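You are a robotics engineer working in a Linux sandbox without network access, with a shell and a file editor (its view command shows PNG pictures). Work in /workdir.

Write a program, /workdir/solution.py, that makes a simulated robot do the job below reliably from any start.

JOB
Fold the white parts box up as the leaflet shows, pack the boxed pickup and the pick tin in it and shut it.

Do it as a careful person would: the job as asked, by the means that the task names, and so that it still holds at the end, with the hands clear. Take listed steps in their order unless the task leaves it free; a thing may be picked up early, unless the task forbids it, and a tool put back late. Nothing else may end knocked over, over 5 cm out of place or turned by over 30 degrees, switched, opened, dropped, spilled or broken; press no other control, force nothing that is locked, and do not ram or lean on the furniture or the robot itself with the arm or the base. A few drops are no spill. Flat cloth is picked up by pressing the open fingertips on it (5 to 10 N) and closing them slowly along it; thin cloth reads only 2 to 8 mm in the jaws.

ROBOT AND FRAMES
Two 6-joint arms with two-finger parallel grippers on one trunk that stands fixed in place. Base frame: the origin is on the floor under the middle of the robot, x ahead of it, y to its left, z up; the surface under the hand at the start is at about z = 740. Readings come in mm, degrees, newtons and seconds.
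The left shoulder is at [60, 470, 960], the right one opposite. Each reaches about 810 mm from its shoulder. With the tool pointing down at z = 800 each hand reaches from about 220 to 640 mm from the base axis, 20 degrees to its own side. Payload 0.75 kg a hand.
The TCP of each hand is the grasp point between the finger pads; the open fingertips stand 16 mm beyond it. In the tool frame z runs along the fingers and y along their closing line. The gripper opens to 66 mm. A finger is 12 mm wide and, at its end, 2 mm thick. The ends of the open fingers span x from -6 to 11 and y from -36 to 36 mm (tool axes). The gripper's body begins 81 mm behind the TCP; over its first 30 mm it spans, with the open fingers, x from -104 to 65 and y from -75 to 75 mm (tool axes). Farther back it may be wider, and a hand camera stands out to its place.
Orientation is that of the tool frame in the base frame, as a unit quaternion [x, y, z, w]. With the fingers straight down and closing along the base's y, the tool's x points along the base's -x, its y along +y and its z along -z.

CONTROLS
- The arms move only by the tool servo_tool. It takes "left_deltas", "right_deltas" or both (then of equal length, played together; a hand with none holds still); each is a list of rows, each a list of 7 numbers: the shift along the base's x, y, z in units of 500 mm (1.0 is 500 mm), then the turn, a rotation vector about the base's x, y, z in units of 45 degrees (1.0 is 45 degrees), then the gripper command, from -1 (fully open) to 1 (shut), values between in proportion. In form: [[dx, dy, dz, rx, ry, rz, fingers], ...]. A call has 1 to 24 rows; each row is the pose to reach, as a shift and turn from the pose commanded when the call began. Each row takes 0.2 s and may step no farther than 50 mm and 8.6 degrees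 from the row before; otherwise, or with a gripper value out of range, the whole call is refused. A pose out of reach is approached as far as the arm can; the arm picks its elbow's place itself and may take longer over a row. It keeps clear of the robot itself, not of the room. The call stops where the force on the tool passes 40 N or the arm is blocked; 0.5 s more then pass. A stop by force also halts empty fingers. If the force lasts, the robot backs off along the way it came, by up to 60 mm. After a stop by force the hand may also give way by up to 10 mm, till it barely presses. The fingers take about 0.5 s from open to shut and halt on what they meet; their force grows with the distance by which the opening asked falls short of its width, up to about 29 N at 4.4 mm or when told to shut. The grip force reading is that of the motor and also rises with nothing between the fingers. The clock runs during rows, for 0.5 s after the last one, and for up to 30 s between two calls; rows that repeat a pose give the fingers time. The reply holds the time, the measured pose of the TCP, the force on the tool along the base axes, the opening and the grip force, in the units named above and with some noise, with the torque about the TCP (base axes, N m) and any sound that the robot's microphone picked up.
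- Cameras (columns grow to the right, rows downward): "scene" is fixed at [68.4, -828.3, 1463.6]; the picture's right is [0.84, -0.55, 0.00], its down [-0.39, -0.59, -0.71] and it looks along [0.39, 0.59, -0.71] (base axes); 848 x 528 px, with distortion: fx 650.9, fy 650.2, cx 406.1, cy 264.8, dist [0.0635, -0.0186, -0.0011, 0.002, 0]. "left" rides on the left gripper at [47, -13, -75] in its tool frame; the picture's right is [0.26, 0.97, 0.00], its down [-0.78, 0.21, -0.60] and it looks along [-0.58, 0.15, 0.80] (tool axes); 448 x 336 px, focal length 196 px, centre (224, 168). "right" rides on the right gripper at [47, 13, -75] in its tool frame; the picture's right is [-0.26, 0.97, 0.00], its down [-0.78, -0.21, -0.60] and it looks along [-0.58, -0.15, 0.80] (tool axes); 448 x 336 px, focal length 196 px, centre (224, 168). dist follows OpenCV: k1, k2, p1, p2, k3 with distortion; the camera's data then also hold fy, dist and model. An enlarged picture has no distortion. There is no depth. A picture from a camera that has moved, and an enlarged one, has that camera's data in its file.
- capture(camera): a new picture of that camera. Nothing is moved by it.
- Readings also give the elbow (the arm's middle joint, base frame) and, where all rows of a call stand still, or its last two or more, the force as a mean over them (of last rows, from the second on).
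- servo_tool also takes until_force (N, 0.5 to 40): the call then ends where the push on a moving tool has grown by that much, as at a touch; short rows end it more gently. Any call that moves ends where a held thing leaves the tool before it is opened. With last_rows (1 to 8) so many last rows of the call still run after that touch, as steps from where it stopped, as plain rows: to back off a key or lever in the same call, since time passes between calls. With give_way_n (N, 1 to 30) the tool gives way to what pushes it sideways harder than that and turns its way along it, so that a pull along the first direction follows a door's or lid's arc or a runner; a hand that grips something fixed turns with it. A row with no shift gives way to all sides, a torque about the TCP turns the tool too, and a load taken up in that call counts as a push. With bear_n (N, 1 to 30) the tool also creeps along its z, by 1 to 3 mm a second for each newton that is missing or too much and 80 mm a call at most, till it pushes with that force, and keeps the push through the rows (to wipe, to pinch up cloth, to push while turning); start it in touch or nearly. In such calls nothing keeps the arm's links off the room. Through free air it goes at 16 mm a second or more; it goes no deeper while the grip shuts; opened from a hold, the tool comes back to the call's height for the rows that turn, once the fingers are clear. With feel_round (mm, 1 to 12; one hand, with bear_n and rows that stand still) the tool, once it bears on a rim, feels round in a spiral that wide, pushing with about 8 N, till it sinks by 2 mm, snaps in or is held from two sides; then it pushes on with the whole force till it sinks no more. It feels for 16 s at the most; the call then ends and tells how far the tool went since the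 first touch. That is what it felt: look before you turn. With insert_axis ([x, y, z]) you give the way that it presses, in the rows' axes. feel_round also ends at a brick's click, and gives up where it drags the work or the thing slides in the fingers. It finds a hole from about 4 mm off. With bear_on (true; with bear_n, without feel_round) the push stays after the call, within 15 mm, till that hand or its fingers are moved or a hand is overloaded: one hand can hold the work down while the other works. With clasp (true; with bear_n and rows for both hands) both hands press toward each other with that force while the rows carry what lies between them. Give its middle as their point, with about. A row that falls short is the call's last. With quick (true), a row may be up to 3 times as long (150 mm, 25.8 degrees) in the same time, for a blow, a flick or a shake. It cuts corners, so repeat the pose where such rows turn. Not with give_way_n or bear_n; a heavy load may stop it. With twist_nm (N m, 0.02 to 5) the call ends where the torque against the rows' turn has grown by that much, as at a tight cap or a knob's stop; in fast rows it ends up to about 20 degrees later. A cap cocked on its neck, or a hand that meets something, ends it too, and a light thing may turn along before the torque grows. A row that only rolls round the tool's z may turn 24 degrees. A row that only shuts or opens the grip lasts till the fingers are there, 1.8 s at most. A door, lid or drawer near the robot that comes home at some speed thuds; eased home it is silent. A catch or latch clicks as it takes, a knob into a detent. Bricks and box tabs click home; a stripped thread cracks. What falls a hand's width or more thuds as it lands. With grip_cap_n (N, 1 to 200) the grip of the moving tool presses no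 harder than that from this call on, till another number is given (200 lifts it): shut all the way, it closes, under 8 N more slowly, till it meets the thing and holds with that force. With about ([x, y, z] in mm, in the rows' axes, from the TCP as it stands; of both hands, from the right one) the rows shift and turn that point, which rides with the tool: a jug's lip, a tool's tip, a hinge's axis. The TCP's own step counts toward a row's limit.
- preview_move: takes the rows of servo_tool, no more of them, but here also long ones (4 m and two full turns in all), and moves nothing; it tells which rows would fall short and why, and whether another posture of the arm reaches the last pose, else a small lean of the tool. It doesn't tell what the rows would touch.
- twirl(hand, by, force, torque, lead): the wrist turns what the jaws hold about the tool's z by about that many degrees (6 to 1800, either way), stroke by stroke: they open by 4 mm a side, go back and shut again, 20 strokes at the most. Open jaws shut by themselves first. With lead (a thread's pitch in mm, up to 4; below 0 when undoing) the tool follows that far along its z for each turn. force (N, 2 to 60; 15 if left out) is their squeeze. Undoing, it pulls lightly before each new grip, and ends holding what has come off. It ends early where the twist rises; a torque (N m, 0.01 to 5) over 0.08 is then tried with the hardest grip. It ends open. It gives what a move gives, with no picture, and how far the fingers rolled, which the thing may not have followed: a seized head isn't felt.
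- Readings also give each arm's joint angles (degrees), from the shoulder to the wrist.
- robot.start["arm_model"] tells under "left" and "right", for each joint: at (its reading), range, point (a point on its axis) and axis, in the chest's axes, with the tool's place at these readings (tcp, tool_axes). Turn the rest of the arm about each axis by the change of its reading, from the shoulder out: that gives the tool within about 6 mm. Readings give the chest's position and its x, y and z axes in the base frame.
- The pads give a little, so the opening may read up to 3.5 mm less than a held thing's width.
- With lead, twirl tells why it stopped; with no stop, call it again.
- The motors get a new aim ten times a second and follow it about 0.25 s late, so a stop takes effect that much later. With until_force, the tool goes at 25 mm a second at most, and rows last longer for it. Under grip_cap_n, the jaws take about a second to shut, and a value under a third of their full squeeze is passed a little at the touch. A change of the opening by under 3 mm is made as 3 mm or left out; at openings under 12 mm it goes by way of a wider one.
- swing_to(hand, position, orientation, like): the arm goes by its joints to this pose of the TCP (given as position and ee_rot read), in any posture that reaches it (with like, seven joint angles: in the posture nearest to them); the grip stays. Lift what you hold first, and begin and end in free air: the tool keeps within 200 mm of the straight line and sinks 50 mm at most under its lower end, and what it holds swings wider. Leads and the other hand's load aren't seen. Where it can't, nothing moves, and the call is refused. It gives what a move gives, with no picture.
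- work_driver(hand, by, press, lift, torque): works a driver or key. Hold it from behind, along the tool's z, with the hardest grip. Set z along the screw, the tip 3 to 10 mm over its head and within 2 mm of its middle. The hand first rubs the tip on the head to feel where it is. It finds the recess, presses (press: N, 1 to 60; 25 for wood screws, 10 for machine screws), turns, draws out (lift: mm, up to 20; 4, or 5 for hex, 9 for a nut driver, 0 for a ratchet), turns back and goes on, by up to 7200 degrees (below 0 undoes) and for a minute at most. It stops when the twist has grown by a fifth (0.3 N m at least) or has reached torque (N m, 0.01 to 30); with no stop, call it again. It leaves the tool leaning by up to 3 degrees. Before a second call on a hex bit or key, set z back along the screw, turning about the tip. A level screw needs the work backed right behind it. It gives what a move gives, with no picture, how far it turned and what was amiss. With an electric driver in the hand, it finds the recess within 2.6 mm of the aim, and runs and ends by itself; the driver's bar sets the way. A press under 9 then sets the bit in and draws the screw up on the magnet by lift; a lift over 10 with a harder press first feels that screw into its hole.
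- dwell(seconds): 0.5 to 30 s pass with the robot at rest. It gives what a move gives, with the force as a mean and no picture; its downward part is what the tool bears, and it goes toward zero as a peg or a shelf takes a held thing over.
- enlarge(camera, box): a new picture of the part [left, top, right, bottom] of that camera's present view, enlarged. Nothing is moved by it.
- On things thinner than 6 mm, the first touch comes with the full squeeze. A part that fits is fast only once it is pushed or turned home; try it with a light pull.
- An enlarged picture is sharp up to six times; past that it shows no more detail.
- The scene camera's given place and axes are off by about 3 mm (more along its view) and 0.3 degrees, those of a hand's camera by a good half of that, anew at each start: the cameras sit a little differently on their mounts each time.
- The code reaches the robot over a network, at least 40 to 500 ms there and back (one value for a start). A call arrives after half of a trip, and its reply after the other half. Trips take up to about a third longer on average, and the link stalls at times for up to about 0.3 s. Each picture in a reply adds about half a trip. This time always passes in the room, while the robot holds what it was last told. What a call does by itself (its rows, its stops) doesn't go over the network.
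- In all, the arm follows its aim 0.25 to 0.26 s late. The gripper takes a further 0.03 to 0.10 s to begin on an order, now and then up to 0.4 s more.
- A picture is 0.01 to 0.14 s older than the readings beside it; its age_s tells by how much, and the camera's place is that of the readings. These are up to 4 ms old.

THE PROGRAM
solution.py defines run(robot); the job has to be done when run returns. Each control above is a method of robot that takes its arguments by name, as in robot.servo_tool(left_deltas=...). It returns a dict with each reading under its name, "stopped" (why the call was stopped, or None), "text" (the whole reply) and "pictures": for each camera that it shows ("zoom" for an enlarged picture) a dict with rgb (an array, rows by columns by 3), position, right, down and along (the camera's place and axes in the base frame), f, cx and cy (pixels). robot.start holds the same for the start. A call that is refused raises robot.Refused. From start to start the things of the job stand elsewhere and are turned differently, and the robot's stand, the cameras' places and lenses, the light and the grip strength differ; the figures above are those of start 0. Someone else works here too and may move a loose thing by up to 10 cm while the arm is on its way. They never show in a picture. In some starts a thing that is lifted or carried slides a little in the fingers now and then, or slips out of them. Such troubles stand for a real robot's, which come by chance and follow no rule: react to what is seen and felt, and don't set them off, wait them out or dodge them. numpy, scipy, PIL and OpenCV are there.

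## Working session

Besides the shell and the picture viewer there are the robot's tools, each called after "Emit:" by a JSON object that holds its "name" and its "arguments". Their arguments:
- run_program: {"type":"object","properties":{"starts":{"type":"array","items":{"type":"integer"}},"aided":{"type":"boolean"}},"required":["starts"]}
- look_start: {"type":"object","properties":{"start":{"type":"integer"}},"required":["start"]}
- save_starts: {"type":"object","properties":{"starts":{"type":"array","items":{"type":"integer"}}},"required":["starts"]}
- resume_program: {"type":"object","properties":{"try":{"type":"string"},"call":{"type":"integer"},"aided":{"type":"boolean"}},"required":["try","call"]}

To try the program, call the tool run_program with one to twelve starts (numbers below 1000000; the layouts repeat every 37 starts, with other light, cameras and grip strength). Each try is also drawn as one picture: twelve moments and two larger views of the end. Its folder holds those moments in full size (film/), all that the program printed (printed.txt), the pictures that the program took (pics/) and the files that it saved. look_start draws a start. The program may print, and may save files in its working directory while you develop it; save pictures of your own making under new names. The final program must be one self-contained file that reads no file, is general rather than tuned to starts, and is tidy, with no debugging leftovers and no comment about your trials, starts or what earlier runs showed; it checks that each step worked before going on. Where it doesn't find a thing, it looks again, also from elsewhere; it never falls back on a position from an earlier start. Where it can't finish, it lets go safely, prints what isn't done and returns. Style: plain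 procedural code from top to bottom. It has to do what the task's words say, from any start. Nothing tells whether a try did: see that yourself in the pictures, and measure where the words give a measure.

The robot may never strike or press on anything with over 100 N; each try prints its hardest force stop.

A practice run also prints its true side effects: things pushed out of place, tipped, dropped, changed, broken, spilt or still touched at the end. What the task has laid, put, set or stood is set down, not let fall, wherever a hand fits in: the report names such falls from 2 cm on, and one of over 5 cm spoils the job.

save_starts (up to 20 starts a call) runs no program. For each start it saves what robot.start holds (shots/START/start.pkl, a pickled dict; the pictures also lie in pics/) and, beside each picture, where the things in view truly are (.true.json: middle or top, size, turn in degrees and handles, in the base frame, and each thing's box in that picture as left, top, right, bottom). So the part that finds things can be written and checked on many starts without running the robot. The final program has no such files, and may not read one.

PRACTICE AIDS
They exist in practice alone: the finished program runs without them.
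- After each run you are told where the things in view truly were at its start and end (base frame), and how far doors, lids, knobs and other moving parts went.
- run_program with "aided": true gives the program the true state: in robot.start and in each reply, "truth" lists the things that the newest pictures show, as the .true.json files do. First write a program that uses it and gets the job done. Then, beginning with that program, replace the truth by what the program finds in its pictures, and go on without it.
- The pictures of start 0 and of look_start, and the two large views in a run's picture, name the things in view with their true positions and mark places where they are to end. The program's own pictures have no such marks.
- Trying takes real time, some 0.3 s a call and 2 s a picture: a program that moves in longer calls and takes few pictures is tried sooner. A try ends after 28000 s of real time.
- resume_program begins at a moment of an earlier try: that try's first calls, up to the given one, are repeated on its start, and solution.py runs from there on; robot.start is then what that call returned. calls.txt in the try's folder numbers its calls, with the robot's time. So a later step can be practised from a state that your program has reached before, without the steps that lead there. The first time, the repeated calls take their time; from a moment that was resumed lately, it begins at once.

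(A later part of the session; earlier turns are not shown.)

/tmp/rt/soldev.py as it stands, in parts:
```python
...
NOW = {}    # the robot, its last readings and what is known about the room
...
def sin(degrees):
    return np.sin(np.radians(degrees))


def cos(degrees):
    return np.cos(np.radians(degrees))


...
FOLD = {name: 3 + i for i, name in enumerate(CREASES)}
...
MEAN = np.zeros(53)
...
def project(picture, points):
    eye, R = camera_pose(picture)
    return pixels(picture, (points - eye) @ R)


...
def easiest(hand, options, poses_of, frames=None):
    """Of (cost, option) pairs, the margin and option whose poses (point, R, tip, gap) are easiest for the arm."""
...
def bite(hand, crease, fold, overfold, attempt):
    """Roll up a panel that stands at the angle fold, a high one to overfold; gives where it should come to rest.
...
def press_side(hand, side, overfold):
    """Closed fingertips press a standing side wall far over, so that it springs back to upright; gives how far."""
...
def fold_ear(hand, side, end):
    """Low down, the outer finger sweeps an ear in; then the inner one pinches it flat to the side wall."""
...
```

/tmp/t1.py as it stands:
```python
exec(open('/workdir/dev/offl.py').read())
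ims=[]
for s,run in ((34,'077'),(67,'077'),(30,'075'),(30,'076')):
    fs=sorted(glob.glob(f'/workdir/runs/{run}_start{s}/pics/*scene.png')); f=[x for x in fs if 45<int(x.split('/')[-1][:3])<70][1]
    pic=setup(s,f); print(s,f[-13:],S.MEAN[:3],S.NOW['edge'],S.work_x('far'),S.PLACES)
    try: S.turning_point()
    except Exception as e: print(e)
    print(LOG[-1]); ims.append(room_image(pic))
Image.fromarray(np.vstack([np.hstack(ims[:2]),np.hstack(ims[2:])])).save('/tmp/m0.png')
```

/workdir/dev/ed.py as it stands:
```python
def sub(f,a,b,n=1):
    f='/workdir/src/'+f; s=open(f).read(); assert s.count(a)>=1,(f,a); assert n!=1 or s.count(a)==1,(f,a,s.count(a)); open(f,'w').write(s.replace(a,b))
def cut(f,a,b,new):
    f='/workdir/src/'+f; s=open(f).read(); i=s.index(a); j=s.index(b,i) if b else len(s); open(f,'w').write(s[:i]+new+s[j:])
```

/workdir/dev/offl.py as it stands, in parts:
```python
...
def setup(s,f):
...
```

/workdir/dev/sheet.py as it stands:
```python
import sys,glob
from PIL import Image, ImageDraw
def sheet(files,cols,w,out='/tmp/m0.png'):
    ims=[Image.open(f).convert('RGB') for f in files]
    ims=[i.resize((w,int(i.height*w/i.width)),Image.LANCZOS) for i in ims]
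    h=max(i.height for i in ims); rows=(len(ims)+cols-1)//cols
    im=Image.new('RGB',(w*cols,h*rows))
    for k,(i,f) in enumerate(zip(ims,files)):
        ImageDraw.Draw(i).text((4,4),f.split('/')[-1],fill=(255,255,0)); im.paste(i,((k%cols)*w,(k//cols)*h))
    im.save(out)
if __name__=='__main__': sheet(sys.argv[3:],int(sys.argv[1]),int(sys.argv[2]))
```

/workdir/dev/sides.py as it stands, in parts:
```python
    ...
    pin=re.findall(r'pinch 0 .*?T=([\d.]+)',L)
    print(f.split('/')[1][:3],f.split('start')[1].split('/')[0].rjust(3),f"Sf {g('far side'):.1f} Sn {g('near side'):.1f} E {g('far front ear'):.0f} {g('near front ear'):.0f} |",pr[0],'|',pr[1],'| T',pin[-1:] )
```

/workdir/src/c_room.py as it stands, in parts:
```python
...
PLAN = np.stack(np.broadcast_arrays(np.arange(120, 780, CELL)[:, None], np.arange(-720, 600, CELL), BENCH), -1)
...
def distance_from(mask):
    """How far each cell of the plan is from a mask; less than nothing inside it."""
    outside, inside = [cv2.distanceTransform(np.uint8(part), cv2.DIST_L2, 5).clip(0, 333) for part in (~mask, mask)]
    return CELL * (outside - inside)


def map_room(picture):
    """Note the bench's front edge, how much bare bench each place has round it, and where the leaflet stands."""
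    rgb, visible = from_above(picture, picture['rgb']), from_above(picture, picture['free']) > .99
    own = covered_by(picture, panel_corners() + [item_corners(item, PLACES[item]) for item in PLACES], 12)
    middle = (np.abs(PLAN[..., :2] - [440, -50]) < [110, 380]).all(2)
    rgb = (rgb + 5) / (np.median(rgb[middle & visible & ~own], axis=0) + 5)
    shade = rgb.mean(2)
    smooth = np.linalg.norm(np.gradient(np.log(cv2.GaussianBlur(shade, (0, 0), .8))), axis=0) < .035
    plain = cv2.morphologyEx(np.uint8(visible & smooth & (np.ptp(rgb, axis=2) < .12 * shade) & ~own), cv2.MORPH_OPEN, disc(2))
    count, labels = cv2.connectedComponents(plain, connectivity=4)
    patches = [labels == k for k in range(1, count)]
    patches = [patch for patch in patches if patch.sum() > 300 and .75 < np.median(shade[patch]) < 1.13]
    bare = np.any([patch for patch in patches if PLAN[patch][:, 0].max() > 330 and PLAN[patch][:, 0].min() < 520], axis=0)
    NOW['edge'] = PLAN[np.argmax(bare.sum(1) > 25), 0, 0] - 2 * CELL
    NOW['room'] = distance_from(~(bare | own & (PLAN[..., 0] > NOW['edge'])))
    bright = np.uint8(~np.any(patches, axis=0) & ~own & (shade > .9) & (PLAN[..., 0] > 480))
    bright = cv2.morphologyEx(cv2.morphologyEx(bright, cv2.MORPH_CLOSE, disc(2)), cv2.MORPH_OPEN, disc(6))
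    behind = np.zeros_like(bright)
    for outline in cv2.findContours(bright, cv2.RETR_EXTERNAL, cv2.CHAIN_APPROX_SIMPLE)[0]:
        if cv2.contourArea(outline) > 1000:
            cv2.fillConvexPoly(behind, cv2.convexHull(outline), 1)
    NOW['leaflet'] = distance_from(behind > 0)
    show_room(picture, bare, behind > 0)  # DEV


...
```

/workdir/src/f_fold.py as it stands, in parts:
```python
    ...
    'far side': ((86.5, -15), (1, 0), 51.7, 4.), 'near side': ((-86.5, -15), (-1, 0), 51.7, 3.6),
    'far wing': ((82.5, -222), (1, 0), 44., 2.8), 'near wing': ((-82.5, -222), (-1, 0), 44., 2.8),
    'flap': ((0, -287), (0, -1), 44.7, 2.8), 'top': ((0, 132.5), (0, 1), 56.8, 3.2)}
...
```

View /tmp/m0.png

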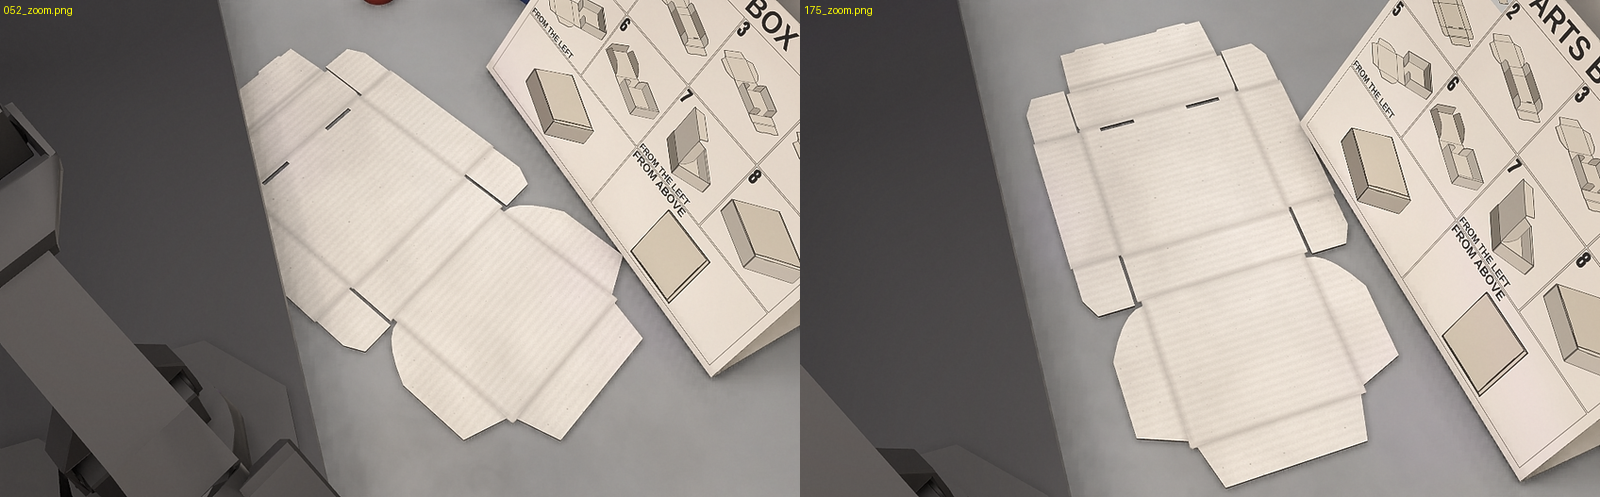

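```bash
cd /workdir; python3 - <<'E'
exec(open('/workdir/dev/ed.py').read())
sub('c_room.py',"""    NOW['room'] = distance_from(~(bare | own & (PLAN[..., 0] > NOW['edge'])))
""","""    _, labels, sizes, _ = cv2.connectedComponentsWithStats(np.uint8(~(bare | own & (PLAN[..., 0] > NOW['edge']))))
    NOW['room'] = distance_from((labels > 0) & (sizes[labels, cv2.CC_STAT_AREA] > 25))
""")
E
cat > /tmp/t2.py <<'E'
exec(open('/workdir/dev/offl.py').read())
pic=setup(34,'/workdir/runs/077_start34/pics/053_scene.png')
# leaflet slope check
for sl in (.25,.36,.5):
    n=np.array([np.cos(np.radians(12)),np.sin(np.radians(12))]); print(sl,S.project(pic,np.array([[*(np.array([461,-88])+n*sl*265),1005],[*(np.array([549,-499])+n*sl*265),1005]])).round().tolist())
im=pic['rgb'].copy(); Image.fromarray(im).save('/tmp/m0.png')
class Got(Exception): pass
def ch(hand,options,poses_of,frames=None,least=0.):
    raise Got(S.easiest(hand,options,poses_of,frames)[0])
S.choose=ch
def state(**k):
    S.MEAN[3:17]=0
    for a,b in k.items(): S.MEAN[S.FOLD[a.replace('_',' ')]]=b
ears=lambda f,n:dict(far_side=88,near_side=88,far_front_ear=f,far_back_ear=f,near_front_ear=n,near_back_ear=n)
box=dict(ears(90,90),front=90,top=90,inner=90)
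ops={'far bite0':(dict(near_side=80),lambda:S.bite('right','far side',0,147,0)),
'far bite40':(dict(near_side=80,far_side=40),lambda:S.bite('right','far side',40,147,0)),
'near bite0':({},lambda:S.bite('right','near side',0,147,0)),
'far press':(dict(near_side=88,far_side=72),lambda:S.press_side('right','far',155)),
'near press':(dict(near_side=72),lambda:S.press_side('right','near',155)),
'fb ear':(ears(-26,-26),lambda:S.fold_ear('right','far','back')),
'ff ear':(ears(-26,-26),lambda:S.fold_ear('left','far','front')),
'nb ear':(ears(90,-26),lambda:S.fold_ear('right','near','back')),
'nf ear':(ears(90,-26),lambda:S.fold_ear('left','near','front')),
'far wing':(box,lambda:S.bite('right','far wing',0,168,0)),
'near wing':(box,lambda:S.bite('right','near wing',0,168,0))}
xs=(296,314,332,350,362,374,386)
print(xs)
for name,(st,f) in ops.items():
    out=''
    for y in (-95,-35,-5):
        row=[]
        for x in xs:
            state(**st); S.MEAN[:3]=x,y,0
            try: f()
            except Got as g: row.append(int(g.args[0]))
        out+=f' y{y}:'+','.join(map(str,row))
    print(name.ljust(10),out)
E
python3 /tmp/t2.py; python3 /tmp/t1.py | grep -E "pivot"; python3 dev/sheet.py 1 848 runs/077_start34/pics/053_scene.png
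```

```text
0.25 [[489.0, 130.0], [686.0, 345.0]]
0.36 [[505.0, 124.0], [705.0, 334.0]]
0.5 [[525.0, 116.0], [728.0, 321.0]]
(296, 314, 332, 350, 362, 374, 386)
far bite0   y-95:25,8,-12,-30,-20,-54,-66 y-35:25,12,-2,-17,-25,-21,-47 y-5:21,21,14,0,-9,-1,-39
far bite40  y-95:19,17,0,-21,-33,-19,-57 y-35:19,19,4,-5,-18,-27,-20 y-5:19,19,19,8,-2,-11,-2
near bite0  y-95:-22,-22,-22,-12,-2,9,20 y-35:-22,-22,-22,-12,-2,9,20 y-5:-22,-22,-22,-12,-2,8,18
far press   y-95:25,25,24,3,-8,-20,-32 y-35:25,25,25,12,4,0,-11 y-5:22,25,22,18,13,7,0
near press  y-95:-9,-12,5,16,19,25,25 y-35:-2,-12,5,16,19,25,25 y-5:-22,-12,5,16,19,25,25
fb ear      y-95:24,17,-3,-21,-33,-45,-57 y-35:22,17,-3,-21,-33,-45,-57 y-5:23,14,-6,-24,-36,-48,-60
ff ear      y-95:25,25,25,23,24,20,16 y-35:25,25,25,25,25,25,25 y-5:24,25,25,25,25,25,25
nb ear      y-95:-12,-1,-1,-9,0,9,9 y-35:-12,0,-14,-9,0,12,13 y-5:-14,-22,-14,-9,0,12,16
nf ear      y-95:-16,-22,-14,-9,0,11,23 y-35:-16,-1,-14,-9,0,9,20 y-5:-16,0,-14,-9,0,12,17
far wing    y-95:14,14,7,-10,-18,-30,-42 y-35:22,22,1,-15,-27,-38,-49 y-5:25,23,2,-15,-27,-39,-51
near wing   y-95:-22,-22,-14,-4,6,17,24 y-35:-22,-10,-14,-4,6,17,25 y-5:-22,-10,-15,-4,6,17,22
('  pivot', array([ 291., -237.,  740.]), np.float64(-85.0511474609375))
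('  pivot', array([ 333., -180.,  740.]), np.float64(21.535335206635636))
('  pivot', array([ 336., -162.,  740.]), np.float64(16.014745016869256))
('  pivot', array([ 336., -159.,  740.]), np.float64(14.721670070497794))
```

View /tmp/m0.png

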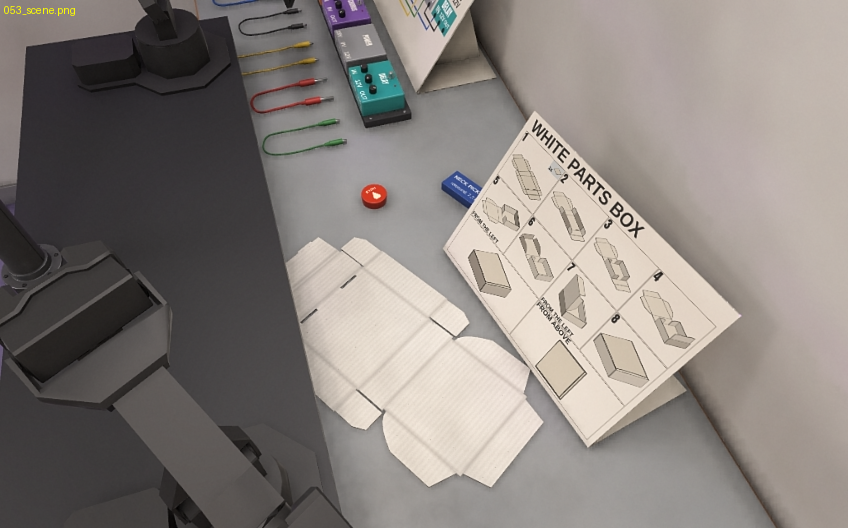

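```bash
cd /workdir; ls runs | tail -5; wc -l src/*.py; cat src/f_fold.py
```

```text
077_start58
077_start60
077_start64
077_start67
077_start68
   172 src/a_base.py
   297 src/b_see.py
   186 src/c_room.py
   191 src/d_move.py
   108 src/dev.py
   298 src/e_plan.py
   394 src/f_fold.py
   219 src/g_pack.py
   178 src/h_lid.py
   164 src/i_run.py
     4 src/t_exp.py
  2211 total
# ---------------------------------------------------------------- sliding the blank

MIDDLE, HALF_DIAGONAL = np.array([0., -70., 0.]), 272.      # of the flat blank


def grip_for(hand, spots, shift, spin):
    """The margin and the hold with which a hand best slides the blank by one of some spots."""
    return easiest(hand, holds(hand, spots), lambda option: [
        (point, option[1], tip_of(), 0) for point in (option[0], turn(0, 0, spin) @ option[0] + shift)])


def drag(grips, shift, spin, force):
    """Press closed fingertips on the blank and shift and turn it, in its own frame; False if they are stopped."""
    log('  slide', MEAN[:3], shift, spin, {hand: (round(grip[0]), grip[1] and grip[1][0]) for hand, grip in grips.items()})  # DEV
    count, plans = int(max(2, (np.linalg.norm(shift) + 4 * abs(spin)) / 8)), {}
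    if min(margin for margin, _ in grips.values()) < 0:
        raise Failed('no hand can slide the box')
    for hand, (_, hold) in grips.items():
        touch_down(hand, *hold, lowest_tip(hold[1]), 0, force)
    for hand, (_, (point, R)) in grips.items():
        path = [turn(0, 0, part * spin) @ point + part * shift for part in np.linspace(0, 1, count + 1)]
        plans[hand] = [step_at(hand, b, R, lowest_tip(R), 0, force * (.45 * unit(b - a) - UP)) for a, b in zip(path, path[1:])]
        plans[hand].append(step_at(hand, path[-1], R, lowest_tip(R), 0, -force * UP))
    done = play(plans)
    for hand in grips: rep('  slid', hand)  # DEV
    lift_off(*grips)
    if done:
        MEAN[PLACE] += turn(0, 0, MEAN[2]) @ shift + [0, 0, spin]
    return done


def slide(goal, force):
    """Slide the blank toward a place (x, y, turn); turning takes both hands."""
    shift, spin = np.r_[goal[:2] - MEAN[:2], 0] @ turn(0, 0, MEAN[2]), np.clip(goal[2] - MEAN[2], -35, 35)
    front = [(0, 110), (0, 165), (55, 110), (55, 165)] if angle('front') + angle('top') < 2 else []
    empty = not any(packed(item) for item in PLACES)
    grips = {'left': grip_for('left', front + [(0, 20), (35, 20)] * empty, shift, spin),
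             'right': grip_for('right', [(0, -210), (0, -160), (35, -210)], shift, spin)}
    if abs(spin) < 2.5 or min(margin for margin, _ in grips.values()) < 3:
        spin, floor = 0., [(0, -20), (35, -20)] * empty
        grips = {'right': grip_for('right', floor + [(0, -160), (0, -210)], shift, spin)}
        if grips['right'][0] < 3:
            grips = {'left': grip_for('left', floor + front, shift, spin)}
    return drag(grips, shift, spin, force)


def turning_point():
    """A point with room for the blank all round it; its ends may pass under the robot's plate."""
    things = covered_by(NOW['overview'], [item_corners(item, PLACES[item]) for item in PLACES], 3)
    blocked = things | (NOW['room'] < 0) & (PLAN[..., 0] > NOW['edge'] + 25)
    room = np.minimum(distance_from(blocked), np.linalg.norm(PLAN[..., :2], axis=2) - ROBOT_POST) - HALF_DIAGONAL
    handy = (PLAN[..., 0] > max(290, NOW['edge'] + 90)) & (np.abs(PLAN[..., 1]) < 240)
    score = np.where(handy, np.minimum(room, 25) - np.linalg.norm(PLAN[..., :2] - [400, 0], axis=2) / 20, -np.inf)
    cell = np.unravel_index(score.argmax(), score.shape)
    log('  pivot', PLAN[cell], room[cell])  # DEV
    if room[cell] < -10:
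        raise Failed('there is no room to turn the box round')
    return PLAN[cell]


def turn_round():
    """Turn a flat blank whose lid lies to the left, stroke by stroke, with a hand on either side of its middle."""
    spots = [(u, v) for u in (-55, 0, 55) for v in range(-260, 170, 35)]
    spots += [(u, v) for u in (-112, 112) for v in (-110, -50, 0, 50)]
    for _ in range(14):
        if abs(MEAN[2]) < 20:
            return
        away = in_box(turning_point()) - MIDDLE
        spin = np.clip(-MEAN[2], -32, 32) * (np.linalg.norm(away) < 25)
        shift, grips = away + MIDDLE - turn(0, 0, spin) @ MIDDLE, {}
        for hand in HANDS:
            best = MIDDLE + [20, 120 * np.sign(SHOULDER[hand][1]), 0] @ turn(0, 0, MEAN[2] + spin / 2)
            grips[hand] = grip_for(hand, sorted(spots, key=lambda spot: np.linalg.norm(spot - best[:2]))[:4], shift, spin)
        drag(grips, shift, spin, 9)
        park(*HANDS)
        find_blank()
    raise Failed('the box does not turn round')


def work_x(panel=''):
    """The floor's x for work on a panel: well on the bench, and for the far ones well off the leaflet."""
    room = NOW['leaflet'][cells([(540, y) for y in range(-280, 80, 20)])].min() if panel.startswith('far') else 99
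    return max(392 - np.clip(50 - room, 0, 36), NOW['edge'] + 98)


def bring_to(y, panel=''):
    """Slide the blank, square to the bench, to where a panel is in reach."""
    goal = np.array([work_x(panel), y, 0])
    if not panel.startswith('far') and NOW['leaflet'][cells(in_box(np.vstack(panel_corners())) + goal)].min() < 5:
        goal[1] = max(y, FRONT_WORK)
    along = np.mean(PANELS[panel][3], 0)[1] if panel.startswith('near') else 0
    force, anew = 9., NOW.pop('retrying', False)
    for attempt in range(8):
        miss = MEAN[PLACE] - goal
        too_near = miss[0] - along * sin(miss[2]) < -12
        if (np.abs(miss) < [12, 20, 6]).all() and not too_near and (attempt or not anew):
            return
        let_go()
        inside = {item: in_box(PLACES[item][[0, 1, 3]]) for item in PLACES if packed(item)}
        if not slide(goal + [6 * (too_near and along != 0), 0, 0], force):
            force = max(4, force - 3)
        park(*HANDS)
        find_blank()
        for item, spot in inside.items():
            PLACES[item][:2] = MEAN[:2] + (turn(0, 0, MEAN[2]) @ spot)[:2]
    raise Failed('the box does not slide to its place')


# ---------------------------------------------------------------- folding with one hand
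# One fingertip presses on the card inside a crease. The other takes the panel by its cut edge,
# and the hand rolls about the first. Card springs back to about 0.6 of a fold, so it takes a
# few bites, and the last one folds the panel far over.

PINCHES = {     # crease: a point on it, the way out from it, the panel's width, the hand's dip toward its edge
    'far side': ((86.5, -15), (1, 0), 51.7, 4.), 'near side': ((-86.5, -15), (-1, 0), 51.7, 3.6),
    'far wing': ((82.5, -222), (1, 0), 44., 2.8), 'near wing': ((-82.5, -222), (-1, 0), 44., 2.8),
    'flap': ((0, -287), (0, -1), 44.7, 2.8), 'top': ((0, 132.5), (0, 1), 56.8, 3.2)}


def bite(hand, crease, fold, overfold, attempt):
    """Roll up a panel that stands at the angle fold, a high one to overfold; gives where it should come to rest.
    The hand dips toward the edge of a panel that still lies flat, and differently at each attempt."""
    hinge, out, width, dip = PINCHES[crease]
    out = np.r_[out, 0.]
    reach, depth = width * cos(fold) + HALF_CARD * sin(fold), max(0, width * sin(fold) - 3)
    spare = 5 if fold < 55 else 9
    inset = np.clip(FULL - spare - reach, 5, 12 if fold < 10 else 45)
    most = min(42, np.degrees(np.arctan2(27, inset)))
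    anchor = np.r_[hinge, 2 * HALF_CARD] - inset * out
    gap = min(FULL, inset + reach + spare)

    def sticking(roll):
        """The panel's angle while its edge stays on the finger where it was taken."""
        return roll + np.degrees(np.arcsin(min(.95, (depth + inset * sin(roll)) / width)))

    def span(roll, fold):
        """The opening at which the outer finger holds the panel at an angle."""
        if fold - roll < 90:
            return width * cos(fold - roll) + HALF_CARD * sin(fold - roll) + inset * cos(roll) - 3 * sin(roll)
        return (HALF_CARD + inset * sin(fold) + 3.3 * cos(fold)) / sin(fold - roll)

    def pose(option, roll, gap):
        finger, sideways = option
        tip = tip_of(gap, finger) + [6 * finger * np.sign(sideways), 0, 0]
        return anchor, leaning(out, finger, -roll, sideways), tip, gap

    def steps(stages, squeeze):
        return {hand: [step_at(hand, *pose(option, roll, gap)[:3], max(0, gap - squeeze), (roll / 14 - 17) * UP)
                       for roll, gap in stages]}

    rolling = [(roll, span(roll, sticking(roll))) for roll in np.linspace(0, most, 18)]
    while -width * cos(overfold) > inset - 2 + (width * sin(overfold) - HALF_CARD) * sin(most) / cos(most):
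        overfold -= 1
    closing = [(most, gap) for gap in np.linspace(rolling[-1][1], span(most, overfold), 9)[1:]] if fold > 32 else []
    option = choose(hand, SIDEWAYS, lambda option: [pose(option, *stage) for stage in [(0, gap)] + rolling[5::4] + closing[-1:]],
                    least=-4 * (crease == 'near wing'))
    tilt = np.interp(fold, [2, 10], [-dip + (0, .8, -.7)[attempt % 3], 0])
    touch_down(hand, *pose(option, tilt, gap), 17)
    rep(f'bite {crease} {fold:.0f}', hand, pose(option, 0, gap)[2])  # DEV
    if not closing:
        play(steps([(tilt, inset + reach)], FULL), grip_cap_n=10.5)
        log(f'  gripped {opening(hand)} expected {inset + reach:.1f}')  # DEV
        play(steps(rolling if fold < 12 else rolling[1::2], FULL))
    elif play(steps([(0, inset + reach)] + rolling[1::2], 2), grip_cap_n=10):
        play(steps(closing, 2), grip_cap_n=18)
    rep(f'done inset {inset:.0f}', hand, pose(option, 0, opening(hand))[2])  # DEV
    tip = pose(option, 0, FULL)[2]
    for _ in range(3):
        gap = min(FULL, opening(hand) + 2)
        anchor, R = tool_in_box(hand, pose(option, 0, gap)[2])
        plan = [step_at(hand, anchor, R, pose(option, 0, gap)[2], gap, -5 * UP)
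                for gap in np.linspace(gap, FULL, 2 + int((FULL - gap) / 7))[1:]]
        plan = line(hand, anchor + 3 * UP, R, tip, FULL, after=plan + plan[-1:])
        away = above(hand, anchor - 45 * R[:, 2] + 45 * UP, R, tip, 0)
        if play({hand: line(hand, away, R, tip, FULL, pace=20, after=plan)}):
            break
    return max(fold, .6 * (overfold if closing else sticking(most)) - 6)


def fold_up(hand, crease, goal, overfold, y):
    """Bite after bite, till the panel rests at the goal's angle or higher."""
    for attempt in itertools.count():
        if angle(crease) >= goal:
            return
        if attempt == 10:
            raise Failed(f'the {crease} does not stay up')
        bring_to(y, crease)
        fold = angle(crease)
        rest = bite(hand, crease, fold, overfold, attempt)
        ears = {ear: (-26, angle(ear), 4) for ear in carried_by(crease)[1:] if rest > 60}
        measure(hand, **{crease: (max(fold - 15, -2), rest, min(rest + 14, 97))}, **ears)


def curl_inner_wall():
    """Two bites bend the inner wall up far enough for a fingertip to get under it."""
    for attempt in range(5):
        fold = angle('top') + angle('inner')
        if fold >= 13:
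            return
        bring_to(FRONT_WORK)
        bite('left', 'top', fold, 100, attempt)
        expect(FOLD['top'], 4 if fold < 4 else 9, .5)
        measure('left', inner=(-10, angle('top'), 30))
    raise Failed('the inner wall does not come up')


# ---------------------------------------------------------------- folding with both hands

def press_side(hand, side, overfold):
    """Closed fingertips press a standing side wall far over, so that it springs back to upright; gives how far."""
    s = 1 if side == 'far' else -1
    inward = np.array([-s, 0, 0.])

    def pose(R, fold, force):
        along, across = sin(fold) * UP - cos(fold) * inward, sin(fold) * inward + cos(fold) * UP
        return np.array([s * 86.5, -15, HALF_CARD]) + 43 * along - HALF_CARD * across, R, tip_of(), 0, force * across

    start = min(52, angle(side + ' side') - 18)
    options = [(abs(lean) / 3 + abs(back) / 3, turn(lean, 0, 0) @ turn(0, back, 0) @ turn(0, 0, yaw) @ DOWN)
               for lean in (0, 12, 24) for back in (0, -12) for yaw in (90, -90)]
    R = choose(hand, options, lambda R: [pose(R, fold, 0)[:4] for fold in (start, 170)])
    fly(hand, *pose(R, start, 0)[:4], check=True)
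    play({hand: through(hand, [pose(R, *stage) for stage in ((70, 0), (90, .5), (110, 1.5), (130, 2.5), (145, 4))])})
    for force in range(5, 27, 2):
        free = play({hand: through(hand, [pose(R, overfold + 2, force)])})
        u, _, z = tool_in_box(hand, tip_of())[0]
        fold = 183 - np.degrees(np.arctan2(z - HALF_CARD, 86.5 - abs(u)))
        if force > 12: rep(f'press {side} {force} {fold:.1f}', hand)  # DEV
        if not free or fold > overfold - .7:
            break
    play({hand: through(hand, [pose(R, *stage) for stage in ((150, 2), (130, 1), (110, 0), (90, 0), (65, 0))])})
    play({hand: rise(hand, 95)})
    measure(hand, **{side + ' side': (68, 89, 98)}, **{f'{side} {end} ear': (-44, -26, 0) for end in ('front', 'back')})
    return fold


def fold_ear(hand, side, end):
    """Low down, the outer finger sweeps an ear in; then the inner one pinches it flat to the side wall."""
    s, e = (1 if side == 'far' else -1), (1 if end == 'front' else -1)
    inward, onward = np.array([-s, 0, 0.]), np.array([0, e, 0.])
    ear = f'{side} {end} ear'

    def pose(option, outer, fold, gap, force=0.):
        """One finger's corner on the ear's outer face; the inner one has the other outside the wall."""
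        finger, lean = option
        along, across = sin(fold) * inward + cos(fold) * onward, cos(fold) * inward - sin(fold) * onward
        point = np.array([s * 86.5, e * 79, 9.5 + 15 * sin(lean)]) + 44 * along - HALF_CARD * across
        gap += 0 if outer else 44 * sin(fold)
        R = leaning(inward, finger, -4 if outer else 4, s * e * lean)
        tip = tip_of(gap, finger if outer else -finger) - [6 * np.sign(onward @ R[:, 0]), 0, 0]
        return point, R, tip, gap, force * across

    sweep = [(True, min(angle(ear), -28) - 24, 44), (True, 0, 36, .5)] + [(True, fold, 30, 1.2) for fold in range(20, 101, 20)]
    sweep += [(True, fold, 30) for fold in (80, 55, 30)]
    pinch = [(False, max(angle(ear), 50) - 25, 17)] + [(False, fold, 9, 1) for fold in (60, 80, 100)]
    pinch += [(False, 120, 6), (False, 140, 4), (False, 158, 2), (False, 175, 0), (False, 176, 0), (False, 177, 0)]
    pinch += [(False, 150, 8), (False, 120, 12), (False, 95, 14), (False, 70, 15)]
    stroke = sweep if angle(ear) < 42 else pinch
    options = [(abs(lean - 20) / 2, (finger, lean)) for finger in (1, -1) for lean in (12, 20, 28)]
    option = choose(hand, options, lambda option: [pose(option, *stage)[:4] for stage in stroke[::3]])
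    fly(hand, *pose(option, *stroke[0])[:4], height=80, check=True)
    for first in range(1, len(stroke), 3):
        for _ in range(2):
            if play({hand: through(hand, [pose(option, *stage) for stage in stroke[first:first + 3]])}, grip_cap_n=15):
                break
            if first > 6:
                break
        rep(ear, hand, pose(option, *stroke[first:first + 3][-1])[2])  # DEV
    play({hand: rise(hand, 95)})
    wall = {side + ' side': (78, angle(side + ' side'), 94)}
    measure(hand, **wall, **{ear: (-36, 53, 70) if stroke is sweep else (30, 95, 104)})


def on_inner_wall(option, folds, along, force=0., off=0., low=14.):
    """One fingertip on the inner wall's outer face, some way along from its crease; the other backs the front wall, low down."""
    finger, sideways = option
    frames = panel_frames(np.r_[folds, np.zeros(11)])
    axes, shift = frames['inner']
    point = axes @ [0, 139.5 + along, -HALF_CARD] + shift + off * FRONTWARD
    across, up = 83.1 - point[1], point[2] - low
    if sum(folds) < 165:
        lean, gap = np.interp(folds[0], [0, 60], [42, 55]), np.interp(folds[0], [15, 75], [0, FULL])
    else:
        lean, gap = np.clip(np.degrees(np.arctan2(up, across)), 0, 55), min(FULL, np.hypot(up, across))
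    return point, leaning(FRONTWARD, finger, lean, sideways), tip_of(gap, finger), gap, force * axes[:, 2]


def on_front_wall(option, fold, force=0., off=0.):
    """The lower fingertip on the front wall's outer face, with the upper one well over the inner wall."""
    finger, sideways = option
    axes, shift = frames_with(front=fold)['front']
    point = axes @ [0, 81.6 + 36, -HALF_CARD] + shift + off * FRONTWARD
    return point, leaning(FRONTWARD, finger, 55, sideways), tip_of(FULL, -finger), FULL, force * axes[:, 2]


def stroke_front(hand, stages, folds=()):
    """Push the front wall through some folds, if any, then the inner wall through some stages."""
    def poses(option):
        return [on_front_wall(option, *fold) for fold in folds] + [on_inner_wall(option, *stage) for stage in stages]

    option = choose(hand, SIDEWAYS, lambda option: [pose[:4] for pose in poses(option)[::3]],
                    frames_with(front=90, top=90, inner=90))
    fly(hand, *poses(option)[0][:4], check=True)
    follow(hand, poses(option)[1:], grip_cap_n=200)
    return option


def raise_front(hand):
    """A fingertip under the curled inner wall raises the front wall, far enough for it to stay half up."""
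    front, top, inner = now = angle('front'), angle('top'), angle('inner')
    stages = [(now, 36, 0, 32), (now, 36, .5, 8)]
    stages += [((fold, top + 9, inner + 14), 36, 1.5) for fold in (15, 30, 45, 60, 74, 86) if fold > front]
    stroke_front(hand, stages + [((fold, top + 3, inner + 4), 36) for fold in (58, 28)])
    play({hand: rise(hand, 140)})
    expect(FOLD['top'], top + 5, 2)
    measure(hand, front=(front, 44, 60), inner=(inner - 8, inner + 3, inner + 20))


def break_wall_top(hand):
    """Clamp the inner wall and the narrow top together and bend them over, so that the top's crease gives.
    It would else stay stiff and leave all the fold to its neighbour."""
    def pose(option, front, top, inner, gap, along=3.):
        finger, sideways = option
        frames = frames_with(front=front, top=top, inner=inner)
        axes, shift = frames['top' if along < 7 else 'inner']
        R = leaning(FRONTWARD, finger, 90 - front - top - inner, sideways)
        return axes @ [0, 132.5 + along, 0] + shift, R, tip_of() + [6 * finger * np.sign(sideways), 0, 0], gap, NO_PUSH

    front, top, inner = now = angle('front'), angle('top'), angle('inner')
    bent = [(40, fold, 0, 0) for fold in (35, 50) if fold > top + inner] + [(35, 65, 0, 0), (30, 80, 0, 0)]
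    stages = [(*now, 56, 75), (*now, 46, 30), (*now, 30), (front, top + inner, 0, 0)] + bent
    stages += [(38, 55, 0, 0), (42, 40, 4, 0), (42, 38, 8, 44), (42, 38, 8, 56, 75)]
    option = choose(hand, SIDEWAYS, lambda option: [pose(option, *stage)[:4] for stage in stages])
    fly(hand, *pose(option, *stages[0])[:4], height=130)
    follow(hand, [pose(option, *stage) for stage in stages[1:]], grip_cap_n=200)
    expect(FOLD['inner'], min(inner, 12), 3)
    measure(hand, front=(25, 42, 56), top=(0, 40, 56))


def pinch_front(hand, finger, sideways):
    """Close the double wall. The hand rocks as it squeezes, to lift the tabs, which would else wedge on the floor."""
    height = tool_in_box(hand, tip_of(opening(hand), finger))[0][2]

    def rock(lean, gap):
        point = np.array([0, 83.1 - max(gap, min(opening(hand), gap + 12), 8) / 2, height])
        play({hand: line(hand, point, leaning(FRONTWARD, finger, lean, sideways), tip_of(), gap, least=4)})
        fine(f'pinch {lean}')  # DEV

    for lean, gap in ((-2, 28), (2, 20), (6, 12), (6, 0), (0, 0)):
        rock(lean, gap)
    for _ in range(4):
        if opening(hand) > 9.5:
            for lean in (-6, 0, 7, 0):
                rock(lean, 0)
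    return height


def roll_front(hand):
    """Roll the inner wall over the ears, pinch the double wall and drag its tabs into their slots; False if it does not close."""
    front, top, inner = now = angle('front'), angle('top'), angle('inner')
    if top + inner < 75:
        folds, stages = [], [(now, 22, 0, 25), (now, 22, .5, 5)]
        stages += [((fold, top + 5, inner + 5), 22, 1.5) for fold in (62, 76) if fold > front]
        stages += [((86, max(top + 5, 42), 32), 22, 2), ((87, 60, 32), 23, 3), ((87, 78, 32), 26, 3), ((88, 86, 38), 34, 2)]
    else:
        folds = [(40, 0, 36), (40, 0), (55, 1), (72, 2), (90, 3.5)]
        stages = [((90, 50, 38), 32, 0, 0, 32), ((90, 64, 48), 36, .5, 0, 28), ((90, 74, 50), 40, 1, 0, 20)]
    finger, sideways = stroke_front(hand, stages + [((90, 84, 52), 43), ((90, 86, 64), 43)], folds)
    point, R = np.array([0, 78.5, pinch_front(hand, finger, sideways)]), leaning(FRONTWARD, finger, 0, sideways)
    closed = 6 < opening(hand) < 11
    if closed:
        for down, force, squeeze in ((0, 8, 18), (2, 14, 18), (4, 16, 14), (6, 14, 10)):
            play({hand: line(hand, point - down * UP, R, tip_of(), 0, -force * UP, least=5)}, grip_cap_n=squeeze)
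            fine('drag')  # DEV
        play({hand: line(hand, point - 6 * UP, R, tip_of(), 30, -6 * UP, least=3)})
    else:
        play({hand: line(hand, point, R, tip_of(), 56, least=5)})
    play({hand: rise(hand, 95)})
    fine('up')  # DEV
    return closed


def lock_front(hand):
    """Press the top of the double wall square over each tab; True if both have clicked into their slots."""
    for u in (47, -47):
        point = np.array([u, 76.5, 55.])
        R = choose(hand, postures(hand, point, (-90, 90)), lambda R: [(point, R, tip_of(), 0)])
        touch_down(hand, point, R, lowest_tip(R), 0, 3)
        for force in (12, 20, 25, 25):
            if not play({hand: line(hand, point, R, lowest_tip(R), 0, -force * UP, least=5)}):
                break
        fine('lock')  # DEV
        lift_off(hand)
    return NOW['clicks'] >= 2
```

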